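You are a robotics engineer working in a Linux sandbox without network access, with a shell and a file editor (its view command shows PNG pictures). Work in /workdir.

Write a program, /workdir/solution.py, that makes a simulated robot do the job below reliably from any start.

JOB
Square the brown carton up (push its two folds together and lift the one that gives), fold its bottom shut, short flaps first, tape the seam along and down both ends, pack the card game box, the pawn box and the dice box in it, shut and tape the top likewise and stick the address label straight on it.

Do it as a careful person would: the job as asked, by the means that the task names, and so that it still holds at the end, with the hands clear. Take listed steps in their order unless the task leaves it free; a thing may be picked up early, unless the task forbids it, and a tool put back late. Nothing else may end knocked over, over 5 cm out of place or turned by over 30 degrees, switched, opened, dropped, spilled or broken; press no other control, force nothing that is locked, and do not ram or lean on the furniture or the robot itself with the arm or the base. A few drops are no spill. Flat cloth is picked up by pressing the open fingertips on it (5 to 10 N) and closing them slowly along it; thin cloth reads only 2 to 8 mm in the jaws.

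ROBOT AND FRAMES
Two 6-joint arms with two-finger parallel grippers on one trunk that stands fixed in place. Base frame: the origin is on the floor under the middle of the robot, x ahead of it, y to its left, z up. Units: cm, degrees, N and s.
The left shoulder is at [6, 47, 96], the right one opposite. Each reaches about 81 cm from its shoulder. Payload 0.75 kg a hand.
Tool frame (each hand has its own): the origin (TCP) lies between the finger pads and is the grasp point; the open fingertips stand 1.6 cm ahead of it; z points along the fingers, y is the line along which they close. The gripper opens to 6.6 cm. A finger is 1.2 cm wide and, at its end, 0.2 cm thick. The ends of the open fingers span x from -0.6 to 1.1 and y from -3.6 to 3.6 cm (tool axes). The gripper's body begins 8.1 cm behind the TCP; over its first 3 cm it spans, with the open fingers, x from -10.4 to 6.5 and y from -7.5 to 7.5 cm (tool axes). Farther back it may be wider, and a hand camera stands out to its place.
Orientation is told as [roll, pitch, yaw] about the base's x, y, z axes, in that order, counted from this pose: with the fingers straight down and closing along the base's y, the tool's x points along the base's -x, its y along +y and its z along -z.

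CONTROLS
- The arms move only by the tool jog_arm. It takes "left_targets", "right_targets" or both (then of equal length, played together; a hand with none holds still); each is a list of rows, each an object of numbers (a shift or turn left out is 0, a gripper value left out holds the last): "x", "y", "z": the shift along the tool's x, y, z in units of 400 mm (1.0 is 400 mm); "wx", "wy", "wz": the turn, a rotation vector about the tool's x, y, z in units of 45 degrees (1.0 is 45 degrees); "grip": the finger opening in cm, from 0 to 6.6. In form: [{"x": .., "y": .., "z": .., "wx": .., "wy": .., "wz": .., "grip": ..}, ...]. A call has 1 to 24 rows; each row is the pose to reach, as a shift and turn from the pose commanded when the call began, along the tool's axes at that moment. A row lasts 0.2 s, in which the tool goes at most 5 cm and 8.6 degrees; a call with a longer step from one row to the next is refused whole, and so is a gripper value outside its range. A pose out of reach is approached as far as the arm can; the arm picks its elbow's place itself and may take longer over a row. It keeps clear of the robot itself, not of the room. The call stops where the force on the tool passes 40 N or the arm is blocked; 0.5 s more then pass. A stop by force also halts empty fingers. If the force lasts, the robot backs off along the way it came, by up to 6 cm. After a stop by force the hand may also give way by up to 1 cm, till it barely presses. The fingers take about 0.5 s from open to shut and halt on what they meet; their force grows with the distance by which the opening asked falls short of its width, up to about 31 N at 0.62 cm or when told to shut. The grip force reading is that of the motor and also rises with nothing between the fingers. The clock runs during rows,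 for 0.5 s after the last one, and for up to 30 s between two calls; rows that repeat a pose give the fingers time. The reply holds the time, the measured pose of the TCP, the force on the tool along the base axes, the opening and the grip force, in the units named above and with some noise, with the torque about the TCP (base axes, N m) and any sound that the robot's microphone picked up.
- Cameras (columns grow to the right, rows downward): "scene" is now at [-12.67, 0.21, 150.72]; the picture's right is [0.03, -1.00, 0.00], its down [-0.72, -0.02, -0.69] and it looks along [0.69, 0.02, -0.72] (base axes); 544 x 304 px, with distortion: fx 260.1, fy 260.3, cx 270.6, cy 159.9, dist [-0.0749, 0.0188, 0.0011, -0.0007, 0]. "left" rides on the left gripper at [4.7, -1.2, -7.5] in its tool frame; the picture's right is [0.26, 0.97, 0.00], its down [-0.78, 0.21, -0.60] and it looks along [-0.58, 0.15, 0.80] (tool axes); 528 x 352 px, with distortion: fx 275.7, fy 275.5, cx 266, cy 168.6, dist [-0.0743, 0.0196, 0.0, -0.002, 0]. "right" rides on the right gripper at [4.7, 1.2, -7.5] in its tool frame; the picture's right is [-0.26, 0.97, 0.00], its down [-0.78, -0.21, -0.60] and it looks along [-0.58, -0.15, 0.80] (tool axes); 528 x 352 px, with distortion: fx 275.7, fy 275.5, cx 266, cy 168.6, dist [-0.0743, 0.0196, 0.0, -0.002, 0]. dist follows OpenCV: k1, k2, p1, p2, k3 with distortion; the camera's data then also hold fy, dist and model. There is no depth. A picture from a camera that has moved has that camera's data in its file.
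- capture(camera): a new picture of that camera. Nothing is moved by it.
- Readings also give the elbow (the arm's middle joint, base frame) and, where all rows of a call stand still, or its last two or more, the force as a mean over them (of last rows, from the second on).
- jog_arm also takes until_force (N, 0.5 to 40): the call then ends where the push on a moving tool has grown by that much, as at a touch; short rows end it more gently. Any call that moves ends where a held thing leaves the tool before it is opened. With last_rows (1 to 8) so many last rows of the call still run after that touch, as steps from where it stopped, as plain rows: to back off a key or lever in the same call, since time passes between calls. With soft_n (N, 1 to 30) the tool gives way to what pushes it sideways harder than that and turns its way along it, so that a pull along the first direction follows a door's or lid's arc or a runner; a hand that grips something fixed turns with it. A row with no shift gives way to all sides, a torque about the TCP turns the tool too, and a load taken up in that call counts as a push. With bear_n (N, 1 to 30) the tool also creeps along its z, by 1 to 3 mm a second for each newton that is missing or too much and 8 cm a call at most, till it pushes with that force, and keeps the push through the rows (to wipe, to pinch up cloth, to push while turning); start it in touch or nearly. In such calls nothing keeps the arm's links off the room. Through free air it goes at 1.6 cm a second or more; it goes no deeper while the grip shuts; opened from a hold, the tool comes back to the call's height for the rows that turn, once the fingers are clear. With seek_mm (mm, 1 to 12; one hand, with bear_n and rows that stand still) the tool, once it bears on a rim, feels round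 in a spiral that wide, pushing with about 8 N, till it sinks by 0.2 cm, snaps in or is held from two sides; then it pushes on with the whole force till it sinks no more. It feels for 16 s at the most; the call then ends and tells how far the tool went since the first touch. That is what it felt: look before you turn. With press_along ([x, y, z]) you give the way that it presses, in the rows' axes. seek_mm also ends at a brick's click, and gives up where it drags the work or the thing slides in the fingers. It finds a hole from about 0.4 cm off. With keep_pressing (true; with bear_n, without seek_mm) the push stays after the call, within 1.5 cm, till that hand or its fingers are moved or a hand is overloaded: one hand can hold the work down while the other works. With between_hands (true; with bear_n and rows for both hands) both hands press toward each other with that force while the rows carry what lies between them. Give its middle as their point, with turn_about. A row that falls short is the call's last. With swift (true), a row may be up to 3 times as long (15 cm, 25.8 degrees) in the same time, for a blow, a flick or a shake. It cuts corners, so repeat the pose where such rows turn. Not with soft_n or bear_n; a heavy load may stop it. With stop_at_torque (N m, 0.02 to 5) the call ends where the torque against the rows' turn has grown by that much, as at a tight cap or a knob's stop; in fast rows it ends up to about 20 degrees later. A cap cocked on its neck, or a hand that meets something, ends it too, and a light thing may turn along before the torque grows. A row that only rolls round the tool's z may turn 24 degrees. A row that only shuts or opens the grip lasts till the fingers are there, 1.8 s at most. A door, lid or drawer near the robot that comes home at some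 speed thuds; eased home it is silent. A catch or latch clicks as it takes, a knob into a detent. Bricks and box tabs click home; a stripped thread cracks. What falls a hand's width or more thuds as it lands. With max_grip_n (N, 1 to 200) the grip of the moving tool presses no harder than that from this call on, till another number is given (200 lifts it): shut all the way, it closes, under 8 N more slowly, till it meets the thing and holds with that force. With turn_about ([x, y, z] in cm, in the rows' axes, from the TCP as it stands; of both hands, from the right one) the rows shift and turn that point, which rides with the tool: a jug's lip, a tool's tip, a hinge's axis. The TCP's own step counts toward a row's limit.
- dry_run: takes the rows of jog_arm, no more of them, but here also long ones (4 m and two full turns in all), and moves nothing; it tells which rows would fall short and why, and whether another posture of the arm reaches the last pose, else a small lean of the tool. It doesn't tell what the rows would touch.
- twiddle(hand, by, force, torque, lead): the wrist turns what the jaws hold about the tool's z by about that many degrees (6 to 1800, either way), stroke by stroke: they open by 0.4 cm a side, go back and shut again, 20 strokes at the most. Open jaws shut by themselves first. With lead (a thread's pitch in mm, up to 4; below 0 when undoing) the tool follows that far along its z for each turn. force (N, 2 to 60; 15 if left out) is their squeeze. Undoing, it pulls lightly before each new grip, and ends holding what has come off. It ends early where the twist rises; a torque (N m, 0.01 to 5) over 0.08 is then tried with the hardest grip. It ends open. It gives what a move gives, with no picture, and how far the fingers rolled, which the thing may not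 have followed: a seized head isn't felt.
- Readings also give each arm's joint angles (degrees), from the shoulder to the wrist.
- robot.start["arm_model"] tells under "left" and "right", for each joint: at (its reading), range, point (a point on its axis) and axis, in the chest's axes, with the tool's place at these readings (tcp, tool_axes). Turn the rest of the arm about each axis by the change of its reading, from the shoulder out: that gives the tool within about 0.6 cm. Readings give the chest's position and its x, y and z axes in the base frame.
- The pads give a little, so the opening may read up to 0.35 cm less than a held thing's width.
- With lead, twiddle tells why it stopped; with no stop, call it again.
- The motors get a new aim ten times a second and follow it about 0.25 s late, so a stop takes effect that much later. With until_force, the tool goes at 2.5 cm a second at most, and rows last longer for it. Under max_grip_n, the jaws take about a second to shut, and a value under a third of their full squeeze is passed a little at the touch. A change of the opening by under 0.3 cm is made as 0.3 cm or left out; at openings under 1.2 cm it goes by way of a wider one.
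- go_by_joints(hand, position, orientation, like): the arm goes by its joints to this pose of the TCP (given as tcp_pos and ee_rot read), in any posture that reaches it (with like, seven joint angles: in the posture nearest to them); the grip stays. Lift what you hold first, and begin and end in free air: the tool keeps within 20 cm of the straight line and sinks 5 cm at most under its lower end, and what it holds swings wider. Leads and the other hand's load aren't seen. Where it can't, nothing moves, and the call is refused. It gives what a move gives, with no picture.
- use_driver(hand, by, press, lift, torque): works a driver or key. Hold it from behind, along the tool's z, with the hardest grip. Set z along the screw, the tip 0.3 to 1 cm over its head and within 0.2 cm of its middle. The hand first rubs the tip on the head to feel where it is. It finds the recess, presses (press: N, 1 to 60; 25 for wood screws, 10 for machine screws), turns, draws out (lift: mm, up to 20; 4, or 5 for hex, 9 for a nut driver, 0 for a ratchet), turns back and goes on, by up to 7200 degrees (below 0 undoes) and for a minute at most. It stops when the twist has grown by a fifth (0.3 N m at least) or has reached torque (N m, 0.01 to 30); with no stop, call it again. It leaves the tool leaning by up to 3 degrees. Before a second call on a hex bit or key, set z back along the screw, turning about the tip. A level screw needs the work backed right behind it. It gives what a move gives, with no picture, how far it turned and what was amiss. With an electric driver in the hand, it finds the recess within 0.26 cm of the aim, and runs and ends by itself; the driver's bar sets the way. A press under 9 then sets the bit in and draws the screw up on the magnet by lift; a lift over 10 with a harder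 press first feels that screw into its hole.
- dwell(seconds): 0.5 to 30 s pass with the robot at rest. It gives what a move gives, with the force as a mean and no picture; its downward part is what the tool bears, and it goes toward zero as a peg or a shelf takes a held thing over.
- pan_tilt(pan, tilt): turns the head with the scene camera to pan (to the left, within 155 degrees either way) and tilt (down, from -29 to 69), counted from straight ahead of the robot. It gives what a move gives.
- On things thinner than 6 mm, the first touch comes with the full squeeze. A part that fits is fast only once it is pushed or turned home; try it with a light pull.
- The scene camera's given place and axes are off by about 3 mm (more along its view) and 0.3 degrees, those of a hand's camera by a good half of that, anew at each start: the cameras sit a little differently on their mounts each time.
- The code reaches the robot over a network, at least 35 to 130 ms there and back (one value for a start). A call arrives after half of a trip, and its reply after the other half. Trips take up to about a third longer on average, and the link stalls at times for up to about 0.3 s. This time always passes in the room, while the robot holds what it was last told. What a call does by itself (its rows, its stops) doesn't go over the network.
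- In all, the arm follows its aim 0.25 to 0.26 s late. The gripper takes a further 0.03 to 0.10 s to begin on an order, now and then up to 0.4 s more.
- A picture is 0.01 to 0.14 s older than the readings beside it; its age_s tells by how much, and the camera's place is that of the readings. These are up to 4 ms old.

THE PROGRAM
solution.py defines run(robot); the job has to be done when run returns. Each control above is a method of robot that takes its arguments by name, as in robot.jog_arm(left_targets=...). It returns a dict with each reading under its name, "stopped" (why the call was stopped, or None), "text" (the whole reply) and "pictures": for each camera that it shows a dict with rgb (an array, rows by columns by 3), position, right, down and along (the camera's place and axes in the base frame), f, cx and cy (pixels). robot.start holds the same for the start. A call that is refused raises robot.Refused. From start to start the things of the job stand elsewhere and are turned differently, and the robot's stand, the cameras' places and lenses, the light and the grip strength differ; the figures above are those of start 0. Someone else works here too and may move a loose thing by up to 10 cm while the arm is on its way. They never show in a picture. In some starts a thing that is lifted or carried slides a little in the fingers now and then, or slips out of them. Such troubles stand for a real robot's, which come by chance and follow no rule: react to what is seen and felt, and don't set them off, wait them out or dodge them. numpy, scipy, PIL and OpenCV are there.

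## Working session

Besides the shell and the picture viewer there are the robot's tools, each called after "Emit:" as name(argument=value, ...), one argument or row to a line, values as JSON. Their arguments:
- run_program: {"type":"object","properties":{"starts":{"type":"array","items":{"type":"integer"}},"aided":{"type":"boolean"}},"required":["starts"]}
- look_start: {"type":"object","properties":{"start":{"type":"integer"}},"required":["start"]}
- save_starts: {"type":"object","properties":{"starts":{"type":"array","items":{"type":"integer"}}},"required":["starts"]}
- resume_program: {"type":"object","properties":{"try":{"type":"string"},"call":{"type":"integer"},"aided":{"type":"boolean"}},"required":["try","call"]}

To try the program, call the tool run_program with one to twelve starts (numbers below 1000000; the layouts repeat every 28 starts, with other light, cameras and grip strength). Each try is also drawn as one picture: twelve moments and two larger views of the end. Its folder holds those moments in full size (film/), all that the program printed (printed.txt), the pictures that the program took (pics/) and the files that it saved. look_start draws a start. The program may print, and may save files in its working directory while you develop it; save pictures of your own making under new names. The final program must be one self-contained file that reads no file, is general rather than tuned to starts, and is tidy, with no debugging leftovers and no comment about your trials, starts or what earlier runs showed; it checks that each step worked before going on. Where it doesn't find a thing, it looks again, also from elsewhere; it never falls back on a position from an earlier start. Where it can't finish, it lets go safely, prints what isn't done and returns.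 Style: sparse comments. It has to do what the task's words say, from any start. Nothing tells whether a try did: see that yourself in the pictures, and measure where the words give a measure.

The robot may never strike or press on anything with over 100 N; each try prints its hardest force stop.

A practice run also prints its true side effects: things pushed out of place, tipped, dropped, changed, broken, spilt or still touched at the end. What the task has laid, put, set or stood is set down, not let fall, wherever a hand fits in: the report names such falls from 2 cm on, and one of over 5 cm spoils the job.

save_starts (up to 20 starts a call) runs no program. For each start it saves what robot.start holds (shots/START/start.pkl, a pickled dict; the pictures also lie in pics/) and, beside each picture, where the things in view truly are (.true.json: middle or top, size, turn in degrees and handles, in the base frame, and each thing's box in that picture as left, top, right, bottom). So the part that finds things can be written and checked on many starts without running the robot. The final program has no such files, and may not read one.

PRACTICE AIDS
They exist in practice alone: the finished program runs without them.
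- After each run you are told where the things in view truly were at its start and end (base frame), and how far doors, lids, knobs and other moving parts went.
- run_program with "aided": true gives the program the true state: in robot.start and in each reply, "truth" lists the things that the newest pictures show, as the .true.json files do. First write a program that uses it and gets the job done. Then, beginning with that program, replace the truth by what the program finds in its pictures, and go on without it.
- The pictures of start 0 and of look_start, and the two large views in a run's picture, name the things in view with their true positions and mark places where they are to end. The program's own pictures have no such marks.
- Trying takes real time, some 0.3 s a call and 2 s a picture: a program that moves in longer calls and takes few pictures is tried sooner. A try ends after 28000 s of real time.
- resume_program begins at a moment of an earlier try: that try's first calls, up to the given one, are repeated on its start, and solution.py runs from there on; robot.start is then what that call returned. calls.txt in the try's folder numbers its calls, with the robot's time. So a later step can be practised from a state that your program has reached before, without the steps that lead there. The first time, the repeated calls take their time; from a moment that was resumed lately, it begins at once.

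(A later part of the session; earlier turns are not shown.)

```bash
cd /workdir && ls && cat mk && cat lg && cat see && ls runs | tail -5
```

```text
__pycache__
dev.py
dry.py
exp
lg
lib.py
mk
mont.py
old
pics
runs
see
shots
solution.py
src
start0
t_cal.py
t_fit.py
t_fit2.py
t_grid.py
t_gun.py
tmp
#!/bin/bash
# mk exp.py [run call]
cd /workdir; { cat src/[1-9]*.py; if [ -n "$2" ]; then echo "RESUME = ('$2', $3)"; else echo "RESUME = None"; fi; cat $1; } > solution.py; python3 -m py_compile solution.py
[ -n "$2" ] && [ -z "$NODRY" ] && python3 dry.py
#!/bin/bash
cd /workdir; D=$(ls -d runs/* | tail -1); echo $D; cat $D/log.txt
#!/bin/bash
# see [cols scale]: montage of the last run's pictures
cd /workdir; D=$(ls -d runs/* | tail -1); python3 mont.py tmp/m.png ${1:-3} ${2:-1} $(ls $D/pics/*.png | grep -v '/000_' | tail -${3:-12})
025_start0
026_start0
027_start0
028_start0
029_start0
```

```bash
cd /workdir && cat src/10_geom.py src/20_arm.py
```

```text
"""Squares a carton, tapes its bottom, packs it, tapes its top and labels it. Units: cm, degrees."""
import copy

import cv2
import numpy as np
from scipy.optimize import least_squares
from scipy.spatial.transform import Rotation

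X, Y, Z = np.eye(3)
DOWN = np.diag([-1.0, 1.0, -1.0])
TABLE = 75.9


class Failed(Exception):
    pass


def vec(*a):
    return np.array(a, float)


def unit(v):
    return np.asarray(v, float) / np.linalg.norm(v)


def turn(w):
    return cv2.Rodrigues(np.radians(np.asarray(w, float)))[0]


def turn_of(R):
    return Rotation.from_matrix(R).as_rotvec(degrees=True)


def from_rpy(angles):
    return Rotation.from_euler('xyz', angles, degrees=True).as_matrix() @ DOWN


def to_rpy(R):
    return Rotation.from_matrix(R @ DOWN).as_euler('xyz', degrees=True)


def aim(z, y):
    """Axes with this z and a y as near to the given one as can be."""
    z = unit(z)
    y = unit(y - z * (z @ y))
    return np.column_stack([np.cross(y, z), y, z])


def sind(a):
    return np.sin(np.radians(a))


def cosd(a):
    return np.cos(np.radians(a))


def wrap(a, period=360):
    return (a + period / 2) % period - period / 2


class Pose:
    def __init__(self, p=(0, 0, 0), R=np.eye(3)):
        self.p, self.R = np.array(p, float), np.array(R, float)

    def __matmul__(self, other):
        if isinstance(other, Pose):
            return Pose(self.p + self.R @ other.p, self.R @ other.R)
        return self.p + np.asarray(other, float) @ self.R.T

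    def inv(self):
        return Pose(-self.R.T @ self.p, self.R.T)

    def shifted(self, d):
        return Pose(self.p + d, self.R)

    def turned(self, w, about=None):
        about = self.p if about is None else about
        return Pose(about + turn(w) @ (self.p - about), turn(w) @ self.R)

    def nudged(self, x):
        return Pose(self.p + x[3:6], turn(x[:3]) @ self.R)

    def minus(self, other):
        return np.r_[turn_of(self.R @ other.R.T), self.p - other.p]

    def toward(self, other, part):
        return self.nudged(other.minus(self) * part)

    @property
    def yaw(self):
        return np.degrees(np.arctan2(self.R[1, 0], self.R[0, 0]))


def flat_pose(x, y, yaw, z=TABLE):
    return Pose((x, y, z), turn(Z * yaw))


class Camera:
    def __init__(self, picture):
        self.rgb = np.asarray(picture['rgb'])
        self.image = self.rgb.astype(np.float32)
        axes = np.column_stack([picture[k] for k in ('right', 'down', 'along')])
        self.pose = Pose(picture['position'], Rotation.from_matrix(axes).as_matrix())
        self.f = vec(picture['f'], picture.get('fy', picture['f']))
        self.centre = vec(picture['cx'], picture['cy'])
        self.dist = np.array(picture.get('dist', np.zeros(5)), float)

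    def at(self, pose):
        other = copy.copy(self)
        other.pose = pose
        return other

    def project(self, points):
        c = (points - self.pose.p) @ self.pose.R
        depth = np.maximum(c[..., 2], 1e-3)
        x, y = c[..., 0] / depth, c[..., 1] / depth
        k1, k2, p1, p2, k3 = self.dist
        r2 = np.minimum(x * x + y * y, 2.5)
        gain = 1 + r2 * (k1 + r2 * (k2 + r2 * k3))
        u = x * gain + 2 * p1 * x * y + p2 * (r2 + 2 * x * x)
        v = y * gain + 2 * p2 * x * y + p1 * (r2 + 2 * y * y)
        return np.clip(np.stack([u, v], -1) * self.f + self.centre, -3000, 3000)

    def rays(self, pixels):
        K = np.array([[self.f[0], 0, self.centre[0]], [0, self.f[1], self.centre[1]], [0, 0, 1]])
        flat = cv2.undistortPoints(np.asarray(pixels, float).reshape(-1, 1, 2), K, self.dist).reshape(-1, 2)
        return np.c_[flat, np.ones(len(flat))] @ self.pose.R.T

    def on_level(self, pixels, z):
        rays = self.rays(pixels)
        return self.pose.p + rays * (z - self.pose.p[2]) / rays[:, 2:]

    def pixels(self, uv, image=None):
        """Values at these pixels; not a number outside the picture."""
        image = self.image if image is None else image
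        uv = np.asarray(uv, np.float32)
        flat = uv.reshape(-1, 2)
        padded = np.resize(flat, (len(flat) // 1024 + 1, 1024, 2))
        out = cv2.remap(image, padded, None, cv2.INTER_LINEAR, borderMode=cv2.BORDER_CONSTANT,
                        borderValue=(np.nan,) * 4)
        return out.reshape(-1, *image.shape[2:])[:len(flat)].reshape(*uv.shape[:-1], *image.shape[2:])

    def sample(self, points, image=None):
        return self.pixels(self.project(points), image)

    def across(self, points, tangents, reach, half=0.4):
        """Colour profiles across lines, in half pixels from their left to their right as seen."""
        uv = self.project(points)
        along = self.project(points + tangents * half) - uv
        normal = np.c_[-along[:, 1], along[:, 0]] / (np.linalg.norm(along, axis=1, keepdims=True) + 1e-9)
        steps = np.arange(-reach, reach + 0.01, 0.5)[None, :, None] * normal[:, None]
        profiles = sum(self.pixels((uv + k * along)[:, None] + steps) for k in (-1, -0.5, 0, 0.5, 1)) / 5
        return uv, normal, profiles


def peaks(response):
    """Offset (pixels from the middle) and height of each profile's best inner peak."""
    response = np.nan_to_num(response)
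    rows, best = np.arange(len(response)), response.argmax(1)
    inner = np.clip(best, 1, response.shape[1] - 2)
    a, b, c = (response[rows, inner + k] for k in (-1, 0, 1))
    fine = np.clip(0.5 * (a - c) / (a - 2 * b + c - 1e-9), -0.5, 0.5)
    return (inner + fine - (response.shape[1] - 1) / 2) / 2, np.where(best == inner, b, 0)


def saturation(rgb):
    return (rgb.max(-1) - rgb.min(-1)) / (rgb.max(-1) + 5)


def tip(p, R, at=(0, 0, 1.6)):
    """The tool pose that puts the fingertips, or another point of the tool, at p."""
    return Pose(np.asarray(p, float) - R @ np.asarray(at, float), R)


JOINTS = [0, 1, 3, 4, 5, 6]
# Degrees by which a joint trails: by friction alone, and per kg m of load by friction and by giving way.
LAG = vec(0.17, 0.27, 0.25, 0.22, 0.18, 0.28)
LOAD_LAG = vec(0.0, 0.8, 0.7, 2.0, 1.0, 1.0)
SAG = vec(3.0, 1.35, 1.35, 4.0, 3.0, 4.0)
STIFFNESS = vec(1.05, 4.6, 4.0, 0.6, 1.1, 0.18)  # N m per degree
# Joint offsets, then the camera's turn and shift on its mount, then the shift of the arm's foot.
CALIBRATION_SPREAD = np.r_[[2.5] * 6, [0.2] * 3, [0.2] * 3, 0.7, 0.7, 0.15]


class Arm:
    """Kinematics of one arm, with what pictures of the board have told about its errors."""

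    def __init__(self, name, start):
        model, chest = start['arm_model'][name], np.array(start['chest position'], float)
        self.name, self.side = name, 1 if name == 'left' else -1
        self.home = np.array(model['at'])[JOINTS]
        self.limits = np.array(model['range'])[JOINTS]
        self.points = np.array(model['point'])[JOINTS] + chest
        self.axes = np.array([unit(model['axis'][j]) for j in JOINTS])
        self.tool = Pose(model['tcp'] + chest, Rotation.from_matrix(np.array(model['tool_axes']).T).as_matrix())
        self.errors = np.zeros(len(CALIBRATION_SPREAD))
        self.doubt = np.diag(CALIBRATION_SPREAD ** 2)
        self.load = (0.0, np.zeros(3))
        self.trim = np.zeros(6)
        self.read(start)
        self.mount = self.reading.inv() @ Camera(start['pictures'][name]).pose
        self.restart()

    def read(self, reply):
        self.reading = Pose(reply[self.name + '_tcp_pos'], from_rpy(reply[self.name + '_ee_rot']))
        self.joints = np.array(reply[self.name + '_joint angles'])[JOINTS]
        self.force = np.array(reply[self.name + '_ft_force'])
        self.opening = reply[self.name + '_gripper_width']

    def restart(self, command=None):
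        self.command = self.reading if command is None else command
        self.goal, self.goal_joints = self.pose, self.joints + self.errors[:6]
        self.lead, self.push = np.zeros(6), np.zeros(3)

    def chain(self, q):
        R, t, points, axes = np.eye(3), np.zeros(3), [], []
        for point, axis, angle in zip(self.points, self.axes, q - self.home):
            points.append(R @ point + t)
            axes.append(R @ axis)
            step = turn(axis * angle)
            t, R = t + R @ (point - step @ point), R @ step
        return Pose(t, R) @ self.tool, np.array(points), np.array(axes)

    @property
    def bounds(self):
        return self.limits.T + self.errors[:6] + [[2], [-2]]

    def solve(self, pose, q, rounds=30, free_wrist=False):
        """True joint angles near q for this pose, and how far they miss it."""
        pose = pose.shifted(-self.errors[12:])
        low, high = self.bounds + free_wrist * np.outer([-999, 999], [0, 0, 0, 1, 1, 1])
        for _ in range(rounds):
            now, points, axes = self.chain(q)
            miss = np.r_[pose.p - now.p, 20 * cv2.Rodrigues(pose.R @ now.R.T)[0].ravel()]
            if np.linalg.norm(miss) < 0.01:
                break
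            J = np.vstack([np.cross(axes, now.p - points).T, 20 * axes.T])
            step = np.degrees(J.T @ np.linalg.solve(J @ J.T + 0.3 * np.eye(6), miss))
            q = np.clip(q + step / max(1, np.abs(step).max() / 20), low, high)
        return q, np.linalg.norm(miss)

    def postures(self, pose):
        """The joint angles for this pose with the wrist bent either way."""
        wrist = pose @ (-20 * Z) - self.points[1]
        seed = vec(-self.side * np.degrees(np.arctan2(wrist[1], wrist[0])), 10, 90, 0, 60, 0)
        q, miss = self.solve(pose, seed, rounds=80, free_wrist=True)
        both = [wrap(q), wrap(q * [1, 1, 1, 1, -1, 1] + [0, 0, 0, 180, 0, 180])]
        return [q for q, miss in (self.solve(pose, q) for q in both) if miss < 0.3]

    def follow(self, q, poses):
        """Joint angles along straight legs through the poses; None if out of reach or if the wrist would whirl."""
        track = [q]
        for a, b in zip(poses, poses[1:]):
            gap = b.minus(a)
            count = int(max(np.linalg.norm(gap[:3]) / 8, np.linalg.norm(gap[3:]) / 3)) + 1
            for i in range(count):
                q, miss = self.solve(a.toward(b, (i + 1) / count), q)
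                if miss > 0.5 or np.abs(q - track[-1]).max() > 25:
                    return None
                track.append(q)
        return np.array(track)

    def best_track(self, poses):
        """The easiest way through the poses from any posture, with its cost."""
        tracks = [t for t in (self.follow(q, poses) for q in self.postures(poses[0])) if t is not None]
        costs = [np.abs(np.diff(t, axis=0)).max(initial=0) + np.abs(t[0] - self.goal_joints).max() / 20
                 + np.maximum(15 - np.minimum(t - self.bounds[0], self.bounds[1] - t), 0).max() for t in tracks]
        return (tracks[np.argmin(costs)], min(costs)) if tracks else (None, np.inf)

    def true_pose(self, errors):
        change = self.chain(self.joints + errors[:6])[0].minus(self.chain(self.joints)[0])
        return self.reading.nudged(change).shifted(errors[12:])

    @property
    def pose(self):
        return self.true_pose(self.errors)

    @property
    def eye(self):
        return self.mount.nudged(self.errors[6:12])

    def camera_pose(self, errors=None):
        errors = self.errors if errors is None else errors
        return self.true_pose(errors) @ self.mount.nudged(errors[6:12])

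    def learn(self, seen, spread):
        """Kalman update with a camera pose measured on the board."""
        noise = spread + np.diag(np.repeat([0.15, 0.08], 3) ** 2)
        errors = self.errors.copy()
        for _ in range(2):
            guess = self.camera_pose(errors)
            H = np.array([self.camera_pose(errors + 0.1 * e).minus(guess) * 10 for e in np.eye(len(errors))]).T
            gain = self.doubt @ H.T @ np.linalg.inv(H @ self.doubt @ H.T + noise)
            errors = self.errors + gain @ (seen.minus(guess) + H @ (errors - self.errors))
        change = errors - self.errors
        self.errors, self.doubt = errors, self.doubt - gain @ H @ self.doubt
        self.goal_joints = self.goal_joints + change[:6]
        self.goal = self.chain(self.goal_joints)[0].shifted(errors[12:])

    def levers(self, q):
        tool, points, axes = self.chain(q)
        return np.cross(axes, tool @ Z - points) / 100

    def torques(self, q):
        """What the weight of the arm and its load puts on each joint (kg m)."""
        tool, points, axes = self.chain(q)
        masses = ((0.8, 0.35 * points[1] + 0.65 * points[2], 2), (0.75, (points[2] + tool @ (-20 * Z)) / 2, 3),
                  (0.8, tool @ (-11 * Z), 6), (self.load[0], tool @ self.load[1], 6))
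        return sum(mass * np.cross(axes, at - points)[:, 2] * (np.arange(6) < joints) for mass, at, joints in masses) / -100

    def felt(self):
        """The force that the fingertips exert, reckoned from how far the joints trail."""
        q = self.goal_joints
        levers, friction = self.levers(q), STIFFNESS * (LAG + LOAD_LAG * np.abs(self.torques(q)))
        torques = STIFFNESS * (q - self.joints - self.errors[:6])
        return self.push + np.linalg.lstsq(levers / friction[:, None], torques / friction, rcond=None)[0]

    def plan(self, poses, pushes):
        """For each pose and push (N) the joint angles, the side of their friction, and the pose to command."""
        q, lead, steps = self.goal_joints, self.lead, []
        for pose, push in zip(poses, pushes):
            after, miss = self.solve(pose, q)
            if miss > 1.5:
                raise Failed(f'the {self.name} hand cannot reach {np.round(pose.p)}')
            torques = self.torques(after)
            q, lead = after, np.clip(lead + 6 * (after - q), -1, 1)
            ahead = lead * (LAG + LOAD_LAG * np.abs(torques)) - SAG * torques + self.trim
            ahead = ahead + self.levers(q) @ push / STIFFNESS
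            steps.append((pose, push, q, lead, self.chain(q - self.errors[:6] + ahead)[0]))
        return steps

    def row(self, command, grip):
        local = self.command.inv() @ command
        values = np.r_[local.p / 40, turn_of(local.R) / 45]
        row = dict(zip(('x', 'y', 'z', 'wx', 'wy', 'wz'), map(float, values)))
        return row if grip is None else dict(row, grip=float(grip))


class Body:
    """Both arms and the cameras, moved along paths of true poses."""

    def __init__(self, robot):
        self.robot = robot
        self.left, self.right = Arm('left', robot.start), Arm('right', robot.start)

    def take(self, reply):
        self.left.read(reply)
        self.right.read(reply)
        return reply

    def drive(self, paths, speed=15.0, grip=None, push=None, spin=32.0, **options):
        """Plays {arm: poses} together at this speed (cm/s); tells why it stopped, if it did."""
        fine, ramp = {arm: [arm.goal] for arm in paths}, 0
        pushes = {arm: np.zeros(3) if push is None else push.get(arm, np.zeros(3)) for arm in paths}
        change = max(np.linalg.norm(pushes[arm] - arm.push) for arm in paths)
        for k in range(max(map(len, paths.values()))):
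            legs = {arm: (fine[arm][-1], poses[min(k, len(poses) - 1)]) for arm, poses in paths.items()}
            gaps = [b.minus(a) for a, b in legs.values()]
            count = max(max(np.linalg.norm(g[3:]) / speed, np.linalg.norm(g[:3]) / spin) for g in gaps)
            count = max(1, int(np.ceil(max(count / 0.2, 0 if k else change / 2.5) - 1e-6)))
            ramp = ramp or count
            for arm, (a, b) in legs.items():
                fine[arm] += [a.toward(b, (i + 1) / count) for i in range(count)]
        plans = {arm: arm.plan(poses[1:], [arm.push + (pushes[arm] - arm.push) * min(1, i / ramp)
                                           for i in range(1, len(poses))]) for arm, poses in fine.items()}
        grips = grip if isinstance(grip, dict) else dict.fromkeys(paths, grip)
        for first in range(0, len(next(iter(plans.values()))), 24):
            parts = {arm: steps[first:first + 24] for arm, steps in plans.items()}
            rows = {arm.name + '_targets': [arm.row(step[-1], grips.get(arm)) for step in part]
                    for arm, part in parts.items()}
            reply = self.take(self.robot.jog_arm(**rows, **options))
            for arm, part in parts.items():
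                arm.goal, arm.push, arm.goal_joints, arm.lead, arm.command = part[-1]
                if reply['stopped']:
                    arm.restart()
            if reply['stopped']:
                return reply['stopped']
        return None

    def move(self, arm, *poses, **options):
        return self.drive({arm: poses}, **options)

    def work(self, paths, most=12.0, **options):
        """Like drive, but step by step, each with the push that the step before met."""
        for k in range(max(map(len, paths.values()))):
            forces = {arm: arm.felt() for arm in paths}
            pushes = {arm: f / max(1, np.linalg.norm(f) / most) for arm, f in forces.items()}
            stopped = self.drive({arm: [poses[min(k, len(poses) - 1)]] for arm, poses in paths.items()},
                                 push=pushes, **options)
            if stopped:
                return stopped
        return None

    def settle(self, *arms, within=0.2, tries=2):
        """Trims the command until the readings are at the goal; for free air only."""
        for _ in range(tries):
            misses = {arm: arm.goal.minus(arm.pose) for arm in arms}
            off = [arm for arm, m in misses.items() if np.linalg.norm(m * np.repeat([0.2, 1], 3)) > within]
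            if not off:
                return
            for arm in off:
                miss = arm.goal_joints - arm.joints - arm.errors[:6]
                miss[np.abs(miss) < 0.12] = 0
                arm.trim = np.clip(arm.trim + 0.7 * miss * (np.abs(arm.lead) == 1), -1.5, 1.5)
                arm.lead = np.where(miss == 0, arm.lead, np.sign(miss))
            self.drive({arm: [arm.goal] for arm in off})

    def grip(self, arm, opening, **options):
        row = arm.row(arm.command, opening)
        return self.take(self.robot.jog_arm(**{arm.name + '_targets': [row] * 3}, **options))['stopped']

    def jump(self, arm, pose, like=None):
        """Goes by the joints, which also makes the commanded pose known."""
        q, _ = arm.solve(pose, arm.goal_joints if like is None else like, rounds=100)
        q = q - arm.errors[:6]
        command = arm.chain(q)[0]
        reply = self.take(self.robot.go_by_joints(hand=arm.name, position=command.p.tolist(),
                                                  orientation=to_rpy(command.R).tolist(),
                                                  like=np.insert(q, 2, 0).tolist()))
        arm.restart(None if reply['stopped'] else command)
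        if reply['stopped']:
            raise Failed(f'the {arm.name} arm was stopped: {reply["stopped"]}')
        arm.goal, arm.goal_joints = pose, q + arm.errors[:6]

    def reach(self, arm, pose, then=(), **options):
        """Goes to the pose in a posture from which the further poses can be followed."""
        track, _ = arm.best_track([pose, *then])
        if track is None:
            raise Failed(f'the {arm.name} arm has no posture for the work at {np.round(pose.p)}')
        straight = arm.follow(arm.goal_joints, [arm.goal, pose])
        if straight is None or np.abs(straight[-1] - track[0]).max() > 20:
            self.jump(arm, pose, track[0])
        return self.move(arm, pose, **options)

    def picture(self, name):
        return Camera(self.robot.capture(camera=name)['pictures'][name])
```

```bash
cd /workdir && cat src/30_board.py src/40_carton.py src/50_job.py src/90_dev.py; cat exp/b.py; cat exp/stand.py; cat exp/a.py
```

```text
MAT = (18.4, 43.4)


def board_lines():
    """Points and tangents on the mat's 5 cm grid and, running clockwise, on its rim."""
    points, tangents, rim = [], [], []
    for axis in (0, 1):
        along = np.eye(3)[1 - axis]
        runs = np.arange(0.6 - MAT[1 - axis], MAT[1 - axis] - 0.5, 1.0)
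        grid = [(c, 1, False) for c in range(-40, 41, 5) if abs(c) < MAT[axis] - 1]
        for place, way, edge in grid + [(s * MAT[axis], s * (1 - 2 * axis), True) for s in (-1, 1)]:
            points += [np.eye(3)[axis] * place + along * r for r in runs]
            tangents += [along * way] * len(runs)
            rim += [edge] * len(runs)
    return np.array(points), np.array(tangents), np.array(rim)


LINE_POINTS, LINE_TANGENTS, ON_RIM = board_lines()


def match_board(camera, board, reach):
    points = board @ LINE_POINTS
    uv, normal, rgb = camera.across(points, LINE_TANGENTS @ board.R.T, reach + 3)
    grey, sat = np.log(rgb.mean(2) + 8), saturation(rgb)

    def at(a, k):
        return a[:, 6 + k:a.shape[1] - 6 + k]

    ridge = at(grey, 0) - np.maximum(at(grey, -6) + at(grey, -4), at(grey, 6) + at(grey, 4)) / 2
    ridge[(at(sat, 0) > 0.3) | (at(grey, 0) < np.log(45)) | (np.abs(at(grey, -6) - at(grey, 6)) > 0.12)] = 0
    edge = (at(rgb, 2) - at(rgb, -2))[..., 0] / 255
    edge[(at(sat, -6) > 0.3) | (at(grey, -6) < np.log(40)) | (at(rgb, 3)[..., 0] < 140)] = 0
    offset, height = peaks(np.where(ON_RIM[:, None], edge / 0.12, ridge / 0.03))
    found = height > 1
    return found, (uv + offset[:, None] * normal)[found], normal[found]


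def fit_board(camera, board, place, x, spread, reaches):
    """Refines x so that the lines fit; place(x) gives the camera and the board."""
    for reach in reaches:
        found, seen, normal = match_board(*place(x), reach)

        def misses(x):
            moved, there = place(x)
            return np.r_[((moved.project(there @ LINE_POINTS[found]) - seen) * normal).sum(1), 2 * x / spread]

        fit = least_squares(misses, x, loss='cauchy', f_scale=max(reach / 6, 0.4), max_nfev=15)
        x = fit.x
    good = np.abs(fit.fun[:-len(x)]) < 0.5
    return x, int(good.sum()), fit.jac[:-len(x)][good]


def locate_camera(camera, board, slack):
    """The camera's true pose and its covariance from the board's lines, or None."""
    spread = np.repeat([slack, 0.25 * slack + 0.2], 3)
    starts = [np.zeros(6)]
    if slack > 2:
        starts += [np.r_[2.3 * (np.array(s) * 2 - 1), 0, 0, 0] for s in np.ndindex(2, 2, 2)]
    reaches = (16, 9, 5, 3) if slack > 1 else (8, 4, 3)
    fits = [fit_board(camera, board, lambda x: (camera.at(camera.pose.nudged(x)), board), x, spread, reaches)
            for x in starts]
    x, count, J = max(fits, key=lambda fit: fit[1] - 20 * np.linalg.norm(fit[0][3:]))
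    if count < 50 or np.abs(x / spread).max() > 4:
        return None
    return camera.pose.nudged(x), np.linalg.inv(J.T @ J / 0.5 ** 2 + np.diag(0.1 / spread ** 2))


def ground(camera, centre, half, step, z=TABLE):
    """The picture laid flat on a level: colours and points on a grid along the axes of centre."""
    a, b = np.meshgrid(*(np.arange(-h, h + 1e-6, step) for h in half), indexing='ij')
    points = centre @ np.stack([a, b, 0 * a], -1)
    points[..., 2] = z
    return camera.sample(points), points


def find_board(camera):
    """The board's pose: x away from the robot, y to the left along its length."""
    rgb, points = ground(camera, flat_pose(50, -10, 0), (60, 90), 1.0)
    grey = np.nan_to_num((saturation(rgb) < 0.22) & (rgb.mean(2) > 45)).astype(np.float32)
    a, b = np.meshgrid(np.arange(-38, 39), np.arange(-56, 57), indexing='ij')
    best = (0, None)
    for yaw in range(-30, 31, 2):
        local = np.abs(np.stack([a, b, 0 * a], -1) @ turn(Z * yaw))
        out = np.maximum(local[..., 0] - MAT[0], local[..., 1] - MAT[1])
        shape = ((out < 0) & (out > -4)).astype(np.float32) - ((out > 0) & (out < 3))
        score = cv2.filter2D(grey, -1, shape, borderType=cv2.BORDER_CONSTANT)
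        if score.max() > best[0]:
            best = (score.max(), (*points[np.unravel_index(score.argmax(), score.shape)][:2], yaw))
    if best[1] is None:
        return None
    x, count, _ = fit_board(camera, None, lambda x: (camera, flat_pose(*(best[1] + x))), np.zeros(3),
                            vec(3, 3, 3), (8, 4, 3))
    return flat_pose(*(best[1] + x)) if count > 50 else None


LONG, WIDE, HIGH, FLAP, CARD = 22.0, 16.0, 10.0, 8.0, 0.4
SIDES = ('front', 'back', 'left', 'right')
TOP, BOTTOM = 1, -1


class Carton:
    """Its frame lies in the middle of the tube: x along the long walls, z toward the top."""

    def __init__(self, pose, angle, flaps=None):
        self.pose, self.angle = pose, angle
        self.flaps = dict(flaps or {(side, end): 0.0 for side in SIDES for end in (TOP, BOTTOM)})

    def wall(self, side):
        """Middle of the wall's inner face, half its length, its direction and its outward normal."""
        slant = vec(-cosd(self.angle), sind(self.angle), 0)
        if side in ('front', 'back'):
            sign = 1 if side == 'back' else -1
            return sign * slant * WIDE / 2, LONG / 2, X, sign * Y
        sign = 1 if side == 'left' else -1
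        return sign * X * LONG / 2, WIDE / 2, slant, sign * np.cross(slant, Z)

    def flap(self, side, end, angle=None):
        """Middle of the flap's hinge, the way to its free edge and its outward normal."""
        middle, half, _, normal = self.wall(side)
        angle = self.flaps[side, end] if angle is None else angle
        hinge = middle + normal * CARD / 2 + end * Z * (HIGH / 2 + (0.04 if half > WIDE / 2 else -0.3))
        return hinge, end * Z * cosd(angle) - normal * sind(angle), normal * cosd(angle) + end * Z * sind(angle)


class Job(Body):
    def look(self, arm, slack=0.7, learn=True):
        """A picture of this hand's camera, placed by the board's lines where they show."""
        camera = self.picture(arm.name).at(arm.camera_pose())
        found = locate_camera(camera, self.board, slack)
        if found is None:
            return camera
        if learn:
            arm.learn(*found)
        expected = np.diag(np.repeat([0.6 * slack, 0.3 * slack], 3) ** 2)
        change = expected @ np.linalg.solve(expected + found[1], found[0].minus(arm.camera_pose()))
        return camera.at(arm.camera_pose().nudged(change))

    def overview(self):
        camera = self.picture('scene')
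        return camera.at(camera.pose.nudged(self.head_error))

    def park_pose(self, arm):
        return Pose((22, 52 * arm.side, 108), DOWN)

    def get_bearings(self):
        for arm in (self.left, self.right):
            self.jump(arm, Pose((30, 38 * arm.side, 108), DOWN))
        self.drive({arm: [self.park_pose(arm)] for arm in (self.left, self.right)})
        for pan, tilt in ((-12, 50), (0, 45), (-25, 55)):
            self.take(self.robot.pan_tilt(pan=pan, tilt=tilt))
            camera = self.picture('scene')
            self.board = find_board(camera)
            found = self.board and locate_camera(camera, self.board, 0.3)
            if found:
                break
        else:
            raise Failed('the packing board was not found')
        self.head_error = found[0].minus(camera.pose)
        self.first_view = camera.at(found[0])
        views = {self.right: [((40, -42, 100), (0, 20, 0)), ((45, -30, 97), (20, 0, 90)), ((40, -18, 99), (10, -5, -50))],
                 self.left: [((36, 22, 100), (-10, 20, 0)), ((45, 22, 99), (-5, 0, -90)), ((40, 16, 99), (-25, 0, 40))]}
        for k in range(3):
            self.drive({arm: [Pose(poses[k][0], from_rpy(poses[k][1]))] for arm, poses in views.items()})
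            for arm in views:
                self.look(arm, slack=(3, 1.5, 1.5)[k])
        for arm in views:
            if np.sqrt(np.diag(arm.doubt)[:6]).max() > 1.5:
                raise Failed(f'the {arm.name} camera could not be placed on the board')


import pickle, os, sys, time
np.set_printoptions(linewidth=200, suppress=True, precision=2)


class Spy:
    """Dev only: counts calls, logs replies and snapshots the job before each call."""
    def __init__(s, robot, n=0):
        s.r, s.n, s.job, s.snaps, s.log, s.start, s.Refused, s.truth, s.pics = robot, n, None, {}, [], robot.start, robot.Refused, {}, {}
        s.note(robot.start)
    def note(s, r):
        s.fresh = {t['name']: t for t in r.get('truth', [])}; s.truth.update(s.fresh)
    def snap(s):
        if s.job is not None:
            d = {k: v for k, v in s.job.__dict__.items() if k != 'robot' and not isinstance(v, Camera)}
            s.snaps[s.n] = pickle.dumps(pack(d))
    def __getattr__(s, name):
        def call(**kw):
            s.snap(); r = getattr(s.r, name)(**kw); s.n += 1; s.note(r)
            e = {k: v for k, v in r.items() if k not in ('pictures', 'text', 'truth')}
            e.update(n=s.n, call=name, kw={k: v for k, v in kw.items() if 'targets' not in k}, truth=dict(s.fresh), fn=[f.name for f in __import__('traceback').extract_stack()[-6:-1]])
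            if r.get('stopped'): P('STOPPED', name, r['stopped'])
            for line in r.get('text', '').split('\n'):
                if 'sound' in line or 'heard' in line: P('SOUND', line)
            for c, p in r.get('pictures', {}).items(): s.pics[s.n] = (c, p)
            s.log.append(e); s.last = r
            return r
        return call


def pack(o):
    if isinstance(o, dict): return {k: pack(v) for k, v in o.items()}
    if type(o) in (list, tuple): return type(o)(pack(v) for v in o)
    if type(o).__name__ in CLASSES: return {'__class__': type(o).__name__, **pack(o.__dict__)}
    return o
def unpack(o):
    if isinstance(o, dict) and '__class__' in o:
        c = globals()[o['__class__']]; x = c.__new__(c); x.__dict__.update({k: unpack(v) for k, v in o.items() if k != '__class__'}); return x
    if isinstance(o, dict): return {k: unpack(v) for k, v in o.items()}
    if type(o) in (list, tuple): return type(o)(unpack(v) for v in o)
    return o
CLASSES = [k for k, v in list(globals().items()) if isinstance(v, type) and v.__module__ == __name__]
LINES = []
def P(*a):
    LINES.append(f'[{SPY.n}] ' + ' '.join(str(np.round(x, 2)) if isinstance(x, (np.ndarray, float)) else str(x) for x in a))
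def T(*names):
    for k, t in SPY.truth.items():
        if any(n in k for n in names): P('  T' if k in SPY.fresh else '  t(old)', k.replace('brown carton', 'bc'), *[f'{a}={t[a]}' for a in ('centre', 'yaw', 'tilt', 'now', 'axis') if a in t])
def ANG():
    f = {k[13:]: t['now'] for k, t in SPY.fresh.items() if 'now' in t}
    w = [v if 'back' not in k else 180 - v for k, v in f.items() if 'wall' in k]
    P('  wall', round(w[0], 1) if w else None, *[e + ' ' + ' '.join(f"{s[0]}={f[f'{s} {e} flap']:.0f}" for s in ('left', 'right', 'front', 'back') if f'{s} {e} flap' in f) for e in ('bottom', 'top')])
def Q(*arms):
    for a in arms: P(a.name, 'q', a.joints)
def S(*arms):
    for a in arms: P(a.name[0], 'tip', np.round(a.pose @ (1.6 * Z), 1), 'miss', np.round(a.pose.minus(a.goal), 1), 'felt', np.round(a.felt(), 1), 'w', a.opening)


def run(robot):
    global SPY
    t0 = time.time()
    SPY = Spy(robot, RESUME[1] if RESUME else 0)
    if RESUME:
        old = pickle.load(open(f'/workdir/runs/{RESUME[0]}/dev.pkl', 'rb'))
        job = Job.__new__(Job); job.__dict__.update(unpack(pickle.loads(old['snaps'][RESUME[1]]))); job.robot = SPY
        for a in (job.left, job.right):
            for k, v in dict(load=(0.0, np.zeros(3)), push=np.zeros(3)).items(): a.__dict__.setdefault(k, v)
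        SPY.snaps = {k: v for k, v in old['snaps'].items() if k <= RESUME[1]}
        for e in old['log']:
            if e['n'] <= RESUME[1]:
                SPY.truth.update(e['truth']); SPY.log.append(e)
                if sum('brown carton ' in k for k in e['truth']) > 5: SPY.seen = e['truth']
    else:
        job = Job(SPY)
    SPY.job = job
    try:
        experiment(job)
    except Exception:
        import traceback; P(traceback.format_exc()[-1200:])
    SPY.snap()
    pickle.dump(dict(snaps=SPY.snaps, log=SPY.log, pics=SPY.pics), open('dev.pkl', 'wb'))
    P('real time', time.time() - t0)
    open('log.txt', 'w').write('\n'.join(LINES) + '\n')


def true_carton(job=None, fresh=None):
    f = {k[13:]: t for k, t in (fresh or SPY.fresh or SPY.seen).items() if k.startswith('brown carton ') and 'now' in t}
    w = [t['now'] if 'back' not in k else 180 - t['now'] for k, t in f.items() if 'wall' in k]
    c = Carton(Pose(), w[0]); a, b = [], []
    old = {k[13:]: t for k, t in SPY.truth.items() if k.startswith('brown carton ') and 'flap' in k} if not fresh else {}
    for k, t in {**old, **f}.items():
        if 'flap' in k: c.flaps[k.split()[0], TOP if 'top' in k else BOTTOM] = t['now']
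    for k, t in f.items():
        side = k.split()[0]
        if 'wall' in k: m, _, _, n = c.wall(side); a.append(m + 0.2 * n); b.append(t['centre'])
        else:
            h, d, _ = c.flap(side, TOP if 'top' in k else BOTTOM); a += [h, h + 4 * d]; b += [t['pivot'], t['centre']]
    a, b = np.array(a), np.array(b)
    R = Rotation.align_vectors(b - b.mean(0), a - a.mean(0))[0].as_matrix()
    c.pose = Pose(b.mean(0) - R @ a.mean(0), R); c.fit = np.abs(c.pose @ a - b).max()
    if job is not None: c.pose = c.pose.shifted(true_offset(job))
    return c
def true_offset(job):
    t = SPY.truth['packing board']['centre']
    return np.r_[job.board.p[:2] - t[:2], 0]
def TC(job, look=True):
    if look: job.picture('scene')
    if not SPY.fresh and 'planned' in job.__dict__: return job.planned
    try: c = true_carton(job)
    except Exception as e: P('no carton truth', e); return job.__dict__.get('carton')
    f = {k[13:] for k in SPY.fresh}
    P('  C', np.round(c.pose.p, 1), 'yaw', round(c.pose.yaw, 1), 'z', c.pose.R[:, 2], 'th', round(c.angle, 1), *[e + ' ' + ' '.join(f"{s[0]}={c.flaps[s, k]:.0f}" for s in ('left', 'right', 'front', 'back') if f'{s} {e} flap' in f) for e, k in (('bottom', BOTTOM), ('top', TOP))])
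    return c
def experiment(j):
    L, R = j.left, j.right
    j.move(R, R.goal.shifted(vec(0, -15, 5)))
    for pitch, roll in ((45, 170), (45, 90), (8, 0), (45, 0)):
        c = j.planned = TC(j)
        def at(arm, a, off=0.0, r=6.5, up=0):
            s = arm.side
            h, d, n = c.flap('right' if s > 0 else 'left', BOTTOM, a)
            Rt = turn(Z * (c.pose.yaw + 90)) @ aim(vec(0, -s * cosd(pitch), -sind(pitch)), X * s) @ turn(Z * roll * s)
            return tip(c.pose @ (h + d * r + n * (0.5 + off)) + up * Z, Rt)
        def both(*angles, **k): return {a: [at(a, x, **k) for x in angles] for a in (L, R)}
        for a in (R, L): j.reach(a, at(a, 0, 6, up=2), grip=0.5)
        j.drive(both(0, off=1)); P('pitch', pitch, 'roll', roll)
        for a in (10, 18):
            j.drive(both(a), speed=3); S(L, R); TC(j)
        j.drive(both(0, off=1), speed=3)
        j.drive(both(0, off=6, up=2))
def stand(j):
    L, R = j.left, j.right
    c = TC(j)
    def hand(K, depth=2.5, a=10):
        h, d, n = c.flap('back', BOTTOM, 0)
        z = -d * cosd(a) + X * sind(a)
        return K @ tip(h + d * (FLAP - depth) + X * 1.0, aim(z, -n))
    K = c.pose
    goal = j.board @ vec(-4, 2, 0)
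    yaw = -75 - K.yaw
    def at(t, lift):
        phi = 90 * min(1, 1.4 * t)
        p = K.p + (goal - K.p) * t; p[2] = TABLE + 13.05 * sind(phi) + 8.3 * cosd(phi) + lift
        return Pose(p, turn(Z * yaw * t) @ turn(K.R @ X * phi) @ K.R)
    way = [hand(K.shifted(6 * Z), -5), hand(K, -2), hand(K)] + [hand(at(t, 2.5)) for t in np.linspace(0, 1, 8)] + [hand(at(1, 0))]
    j.move(L, j.park_pose(L))
    j.reach(R, way[0], way[1:], grip=4)
    j.move(R, way[1]); j.move(R, way[2], speed=6); j.grip(R, 0); S(R)
    R.load = (0.08, vec(0, 0, 10))
    j.move(R, *way[3:-1], speed=8); S(R); TC(j)
    R.load = (0.0, vec(0, 0, 10))
    j.move(R, way[-1], speed=3); S(R); j.grip(R, 4)
    j.move(R, hand(at(1, 0), -3), speed=8); j.planned = Carton(at(1, 0), c.angle)

def experiment(j):
    L, R = j.left, j.right
    stand(j)
    c = j.planned = TC(j)
    m = c.pose @ c.wall('back')[0]
    F = flat_pose(m[0], m[1], c.pose.yaw + 90, 93.7)
    def at(arm, a, off=0.0, r=7, up=0, pitch=50):
        s = arm.side
        p = vec(0.4, s * (11.2 - r * sind(a) + (0.5 + off) * cosd(a)), r * cosd(a) + 0.5 * sind(a) + up)
        return F @ tip(p, aim(vec(0, -s * cosd(pitch), -sind(pitch)), X * s))
    def both(*angles, **k): return {a: [at(a, x, **k) for x in angles] for a in (L, R)}
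    j.reach(R, at(R, 0, 5, up=6), grip=2.4); j.reach(L, at(L, 0, 5, up=6), grip=2.4)
    j.drive(both(0, off=2)); S(L, R); Q(L, R); TC(j)
    j.drive(both(0), speed=4); S(L, R); TC(j)
    for a in (10, 20, 30, 45, 60, 75, 90, 105):
        j.work(both(a), speed=4); S(L, R); TC(j)
    for a in (90, 70, 50, 30):
        j.drive(both(a), speed=4); S(L, R); TC(j)
def experiment(j):
    L, R = j.left, j.right
    j.drive({L: [j.park_pose(L).shifted(vec(10, -15, 0))], R: [j.park_pose(R).shifted(vec(10, 10, 0))]})
    j.picture('scene')
    C = flat_pose(46.4 + .39, -9.3 + .15, j.board.yaw)
    u = C.R @ Y
    def l(d, h, tl=22): return C @ tip((-1.0, 11.2 - d, h + 1.1 * sind(tl)), aim(vec(0, -sind(tl), -cosd(tl)), X), (-0.55, 0, 1.6))
    def r(th, back=0, up=0):
        tilt = np.interp(th, [2, 30, 70, 100, 150], [3.5, 3.5, 10, 10, 4])
        return C @ tip(vec(-1, -11 - 16 * cosd(th) + 6.5 - back, 0.8 + 16 * sind(th) + up), from_rpy((tilt, 0, 0)), (0, 3.3, 1.6))
    j.drive({L: [l(-1, 8)], R: [r(2, 1, 8)]}, grip={L: 5, R: 6.6})
    j.drive({L: [l(-1, 0.2)], R: [r(2, 0.8, -0.15)]}, speed=8); S(L, R)
    for f in (5, 7, 9, 12, 15):
        j.drive({L: [l(0, 0.0)], R: [r(2, 0, -0.15)]}, speed=3, push={L: -f * u, R: f * u})
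        j.drive({L: [l(0, 0.0)], R: [r(8)]}, speed=2, push={L: -f * u, R: f * u}); S(L, R); ANG(); T('left wall')
        if SPY.truth['brown carton left wall']['now'] > 4: break
    j.picture('scene'); j.picture('right')
    for th, f, tl in ((15, 12, 22), (30, 9, 25), (45, 7, 30), (60, 5, 40), (75, 4, 45), (90, 4, 45)):
        j.drive({L: [l(0, 0.0, tl)], R: [r(th)]}, speed=4, push={L: -f * u, R: f * u}); S(L, R); ANG(); T('left wall')
    j.picture('scene'); j.picture('right')
```

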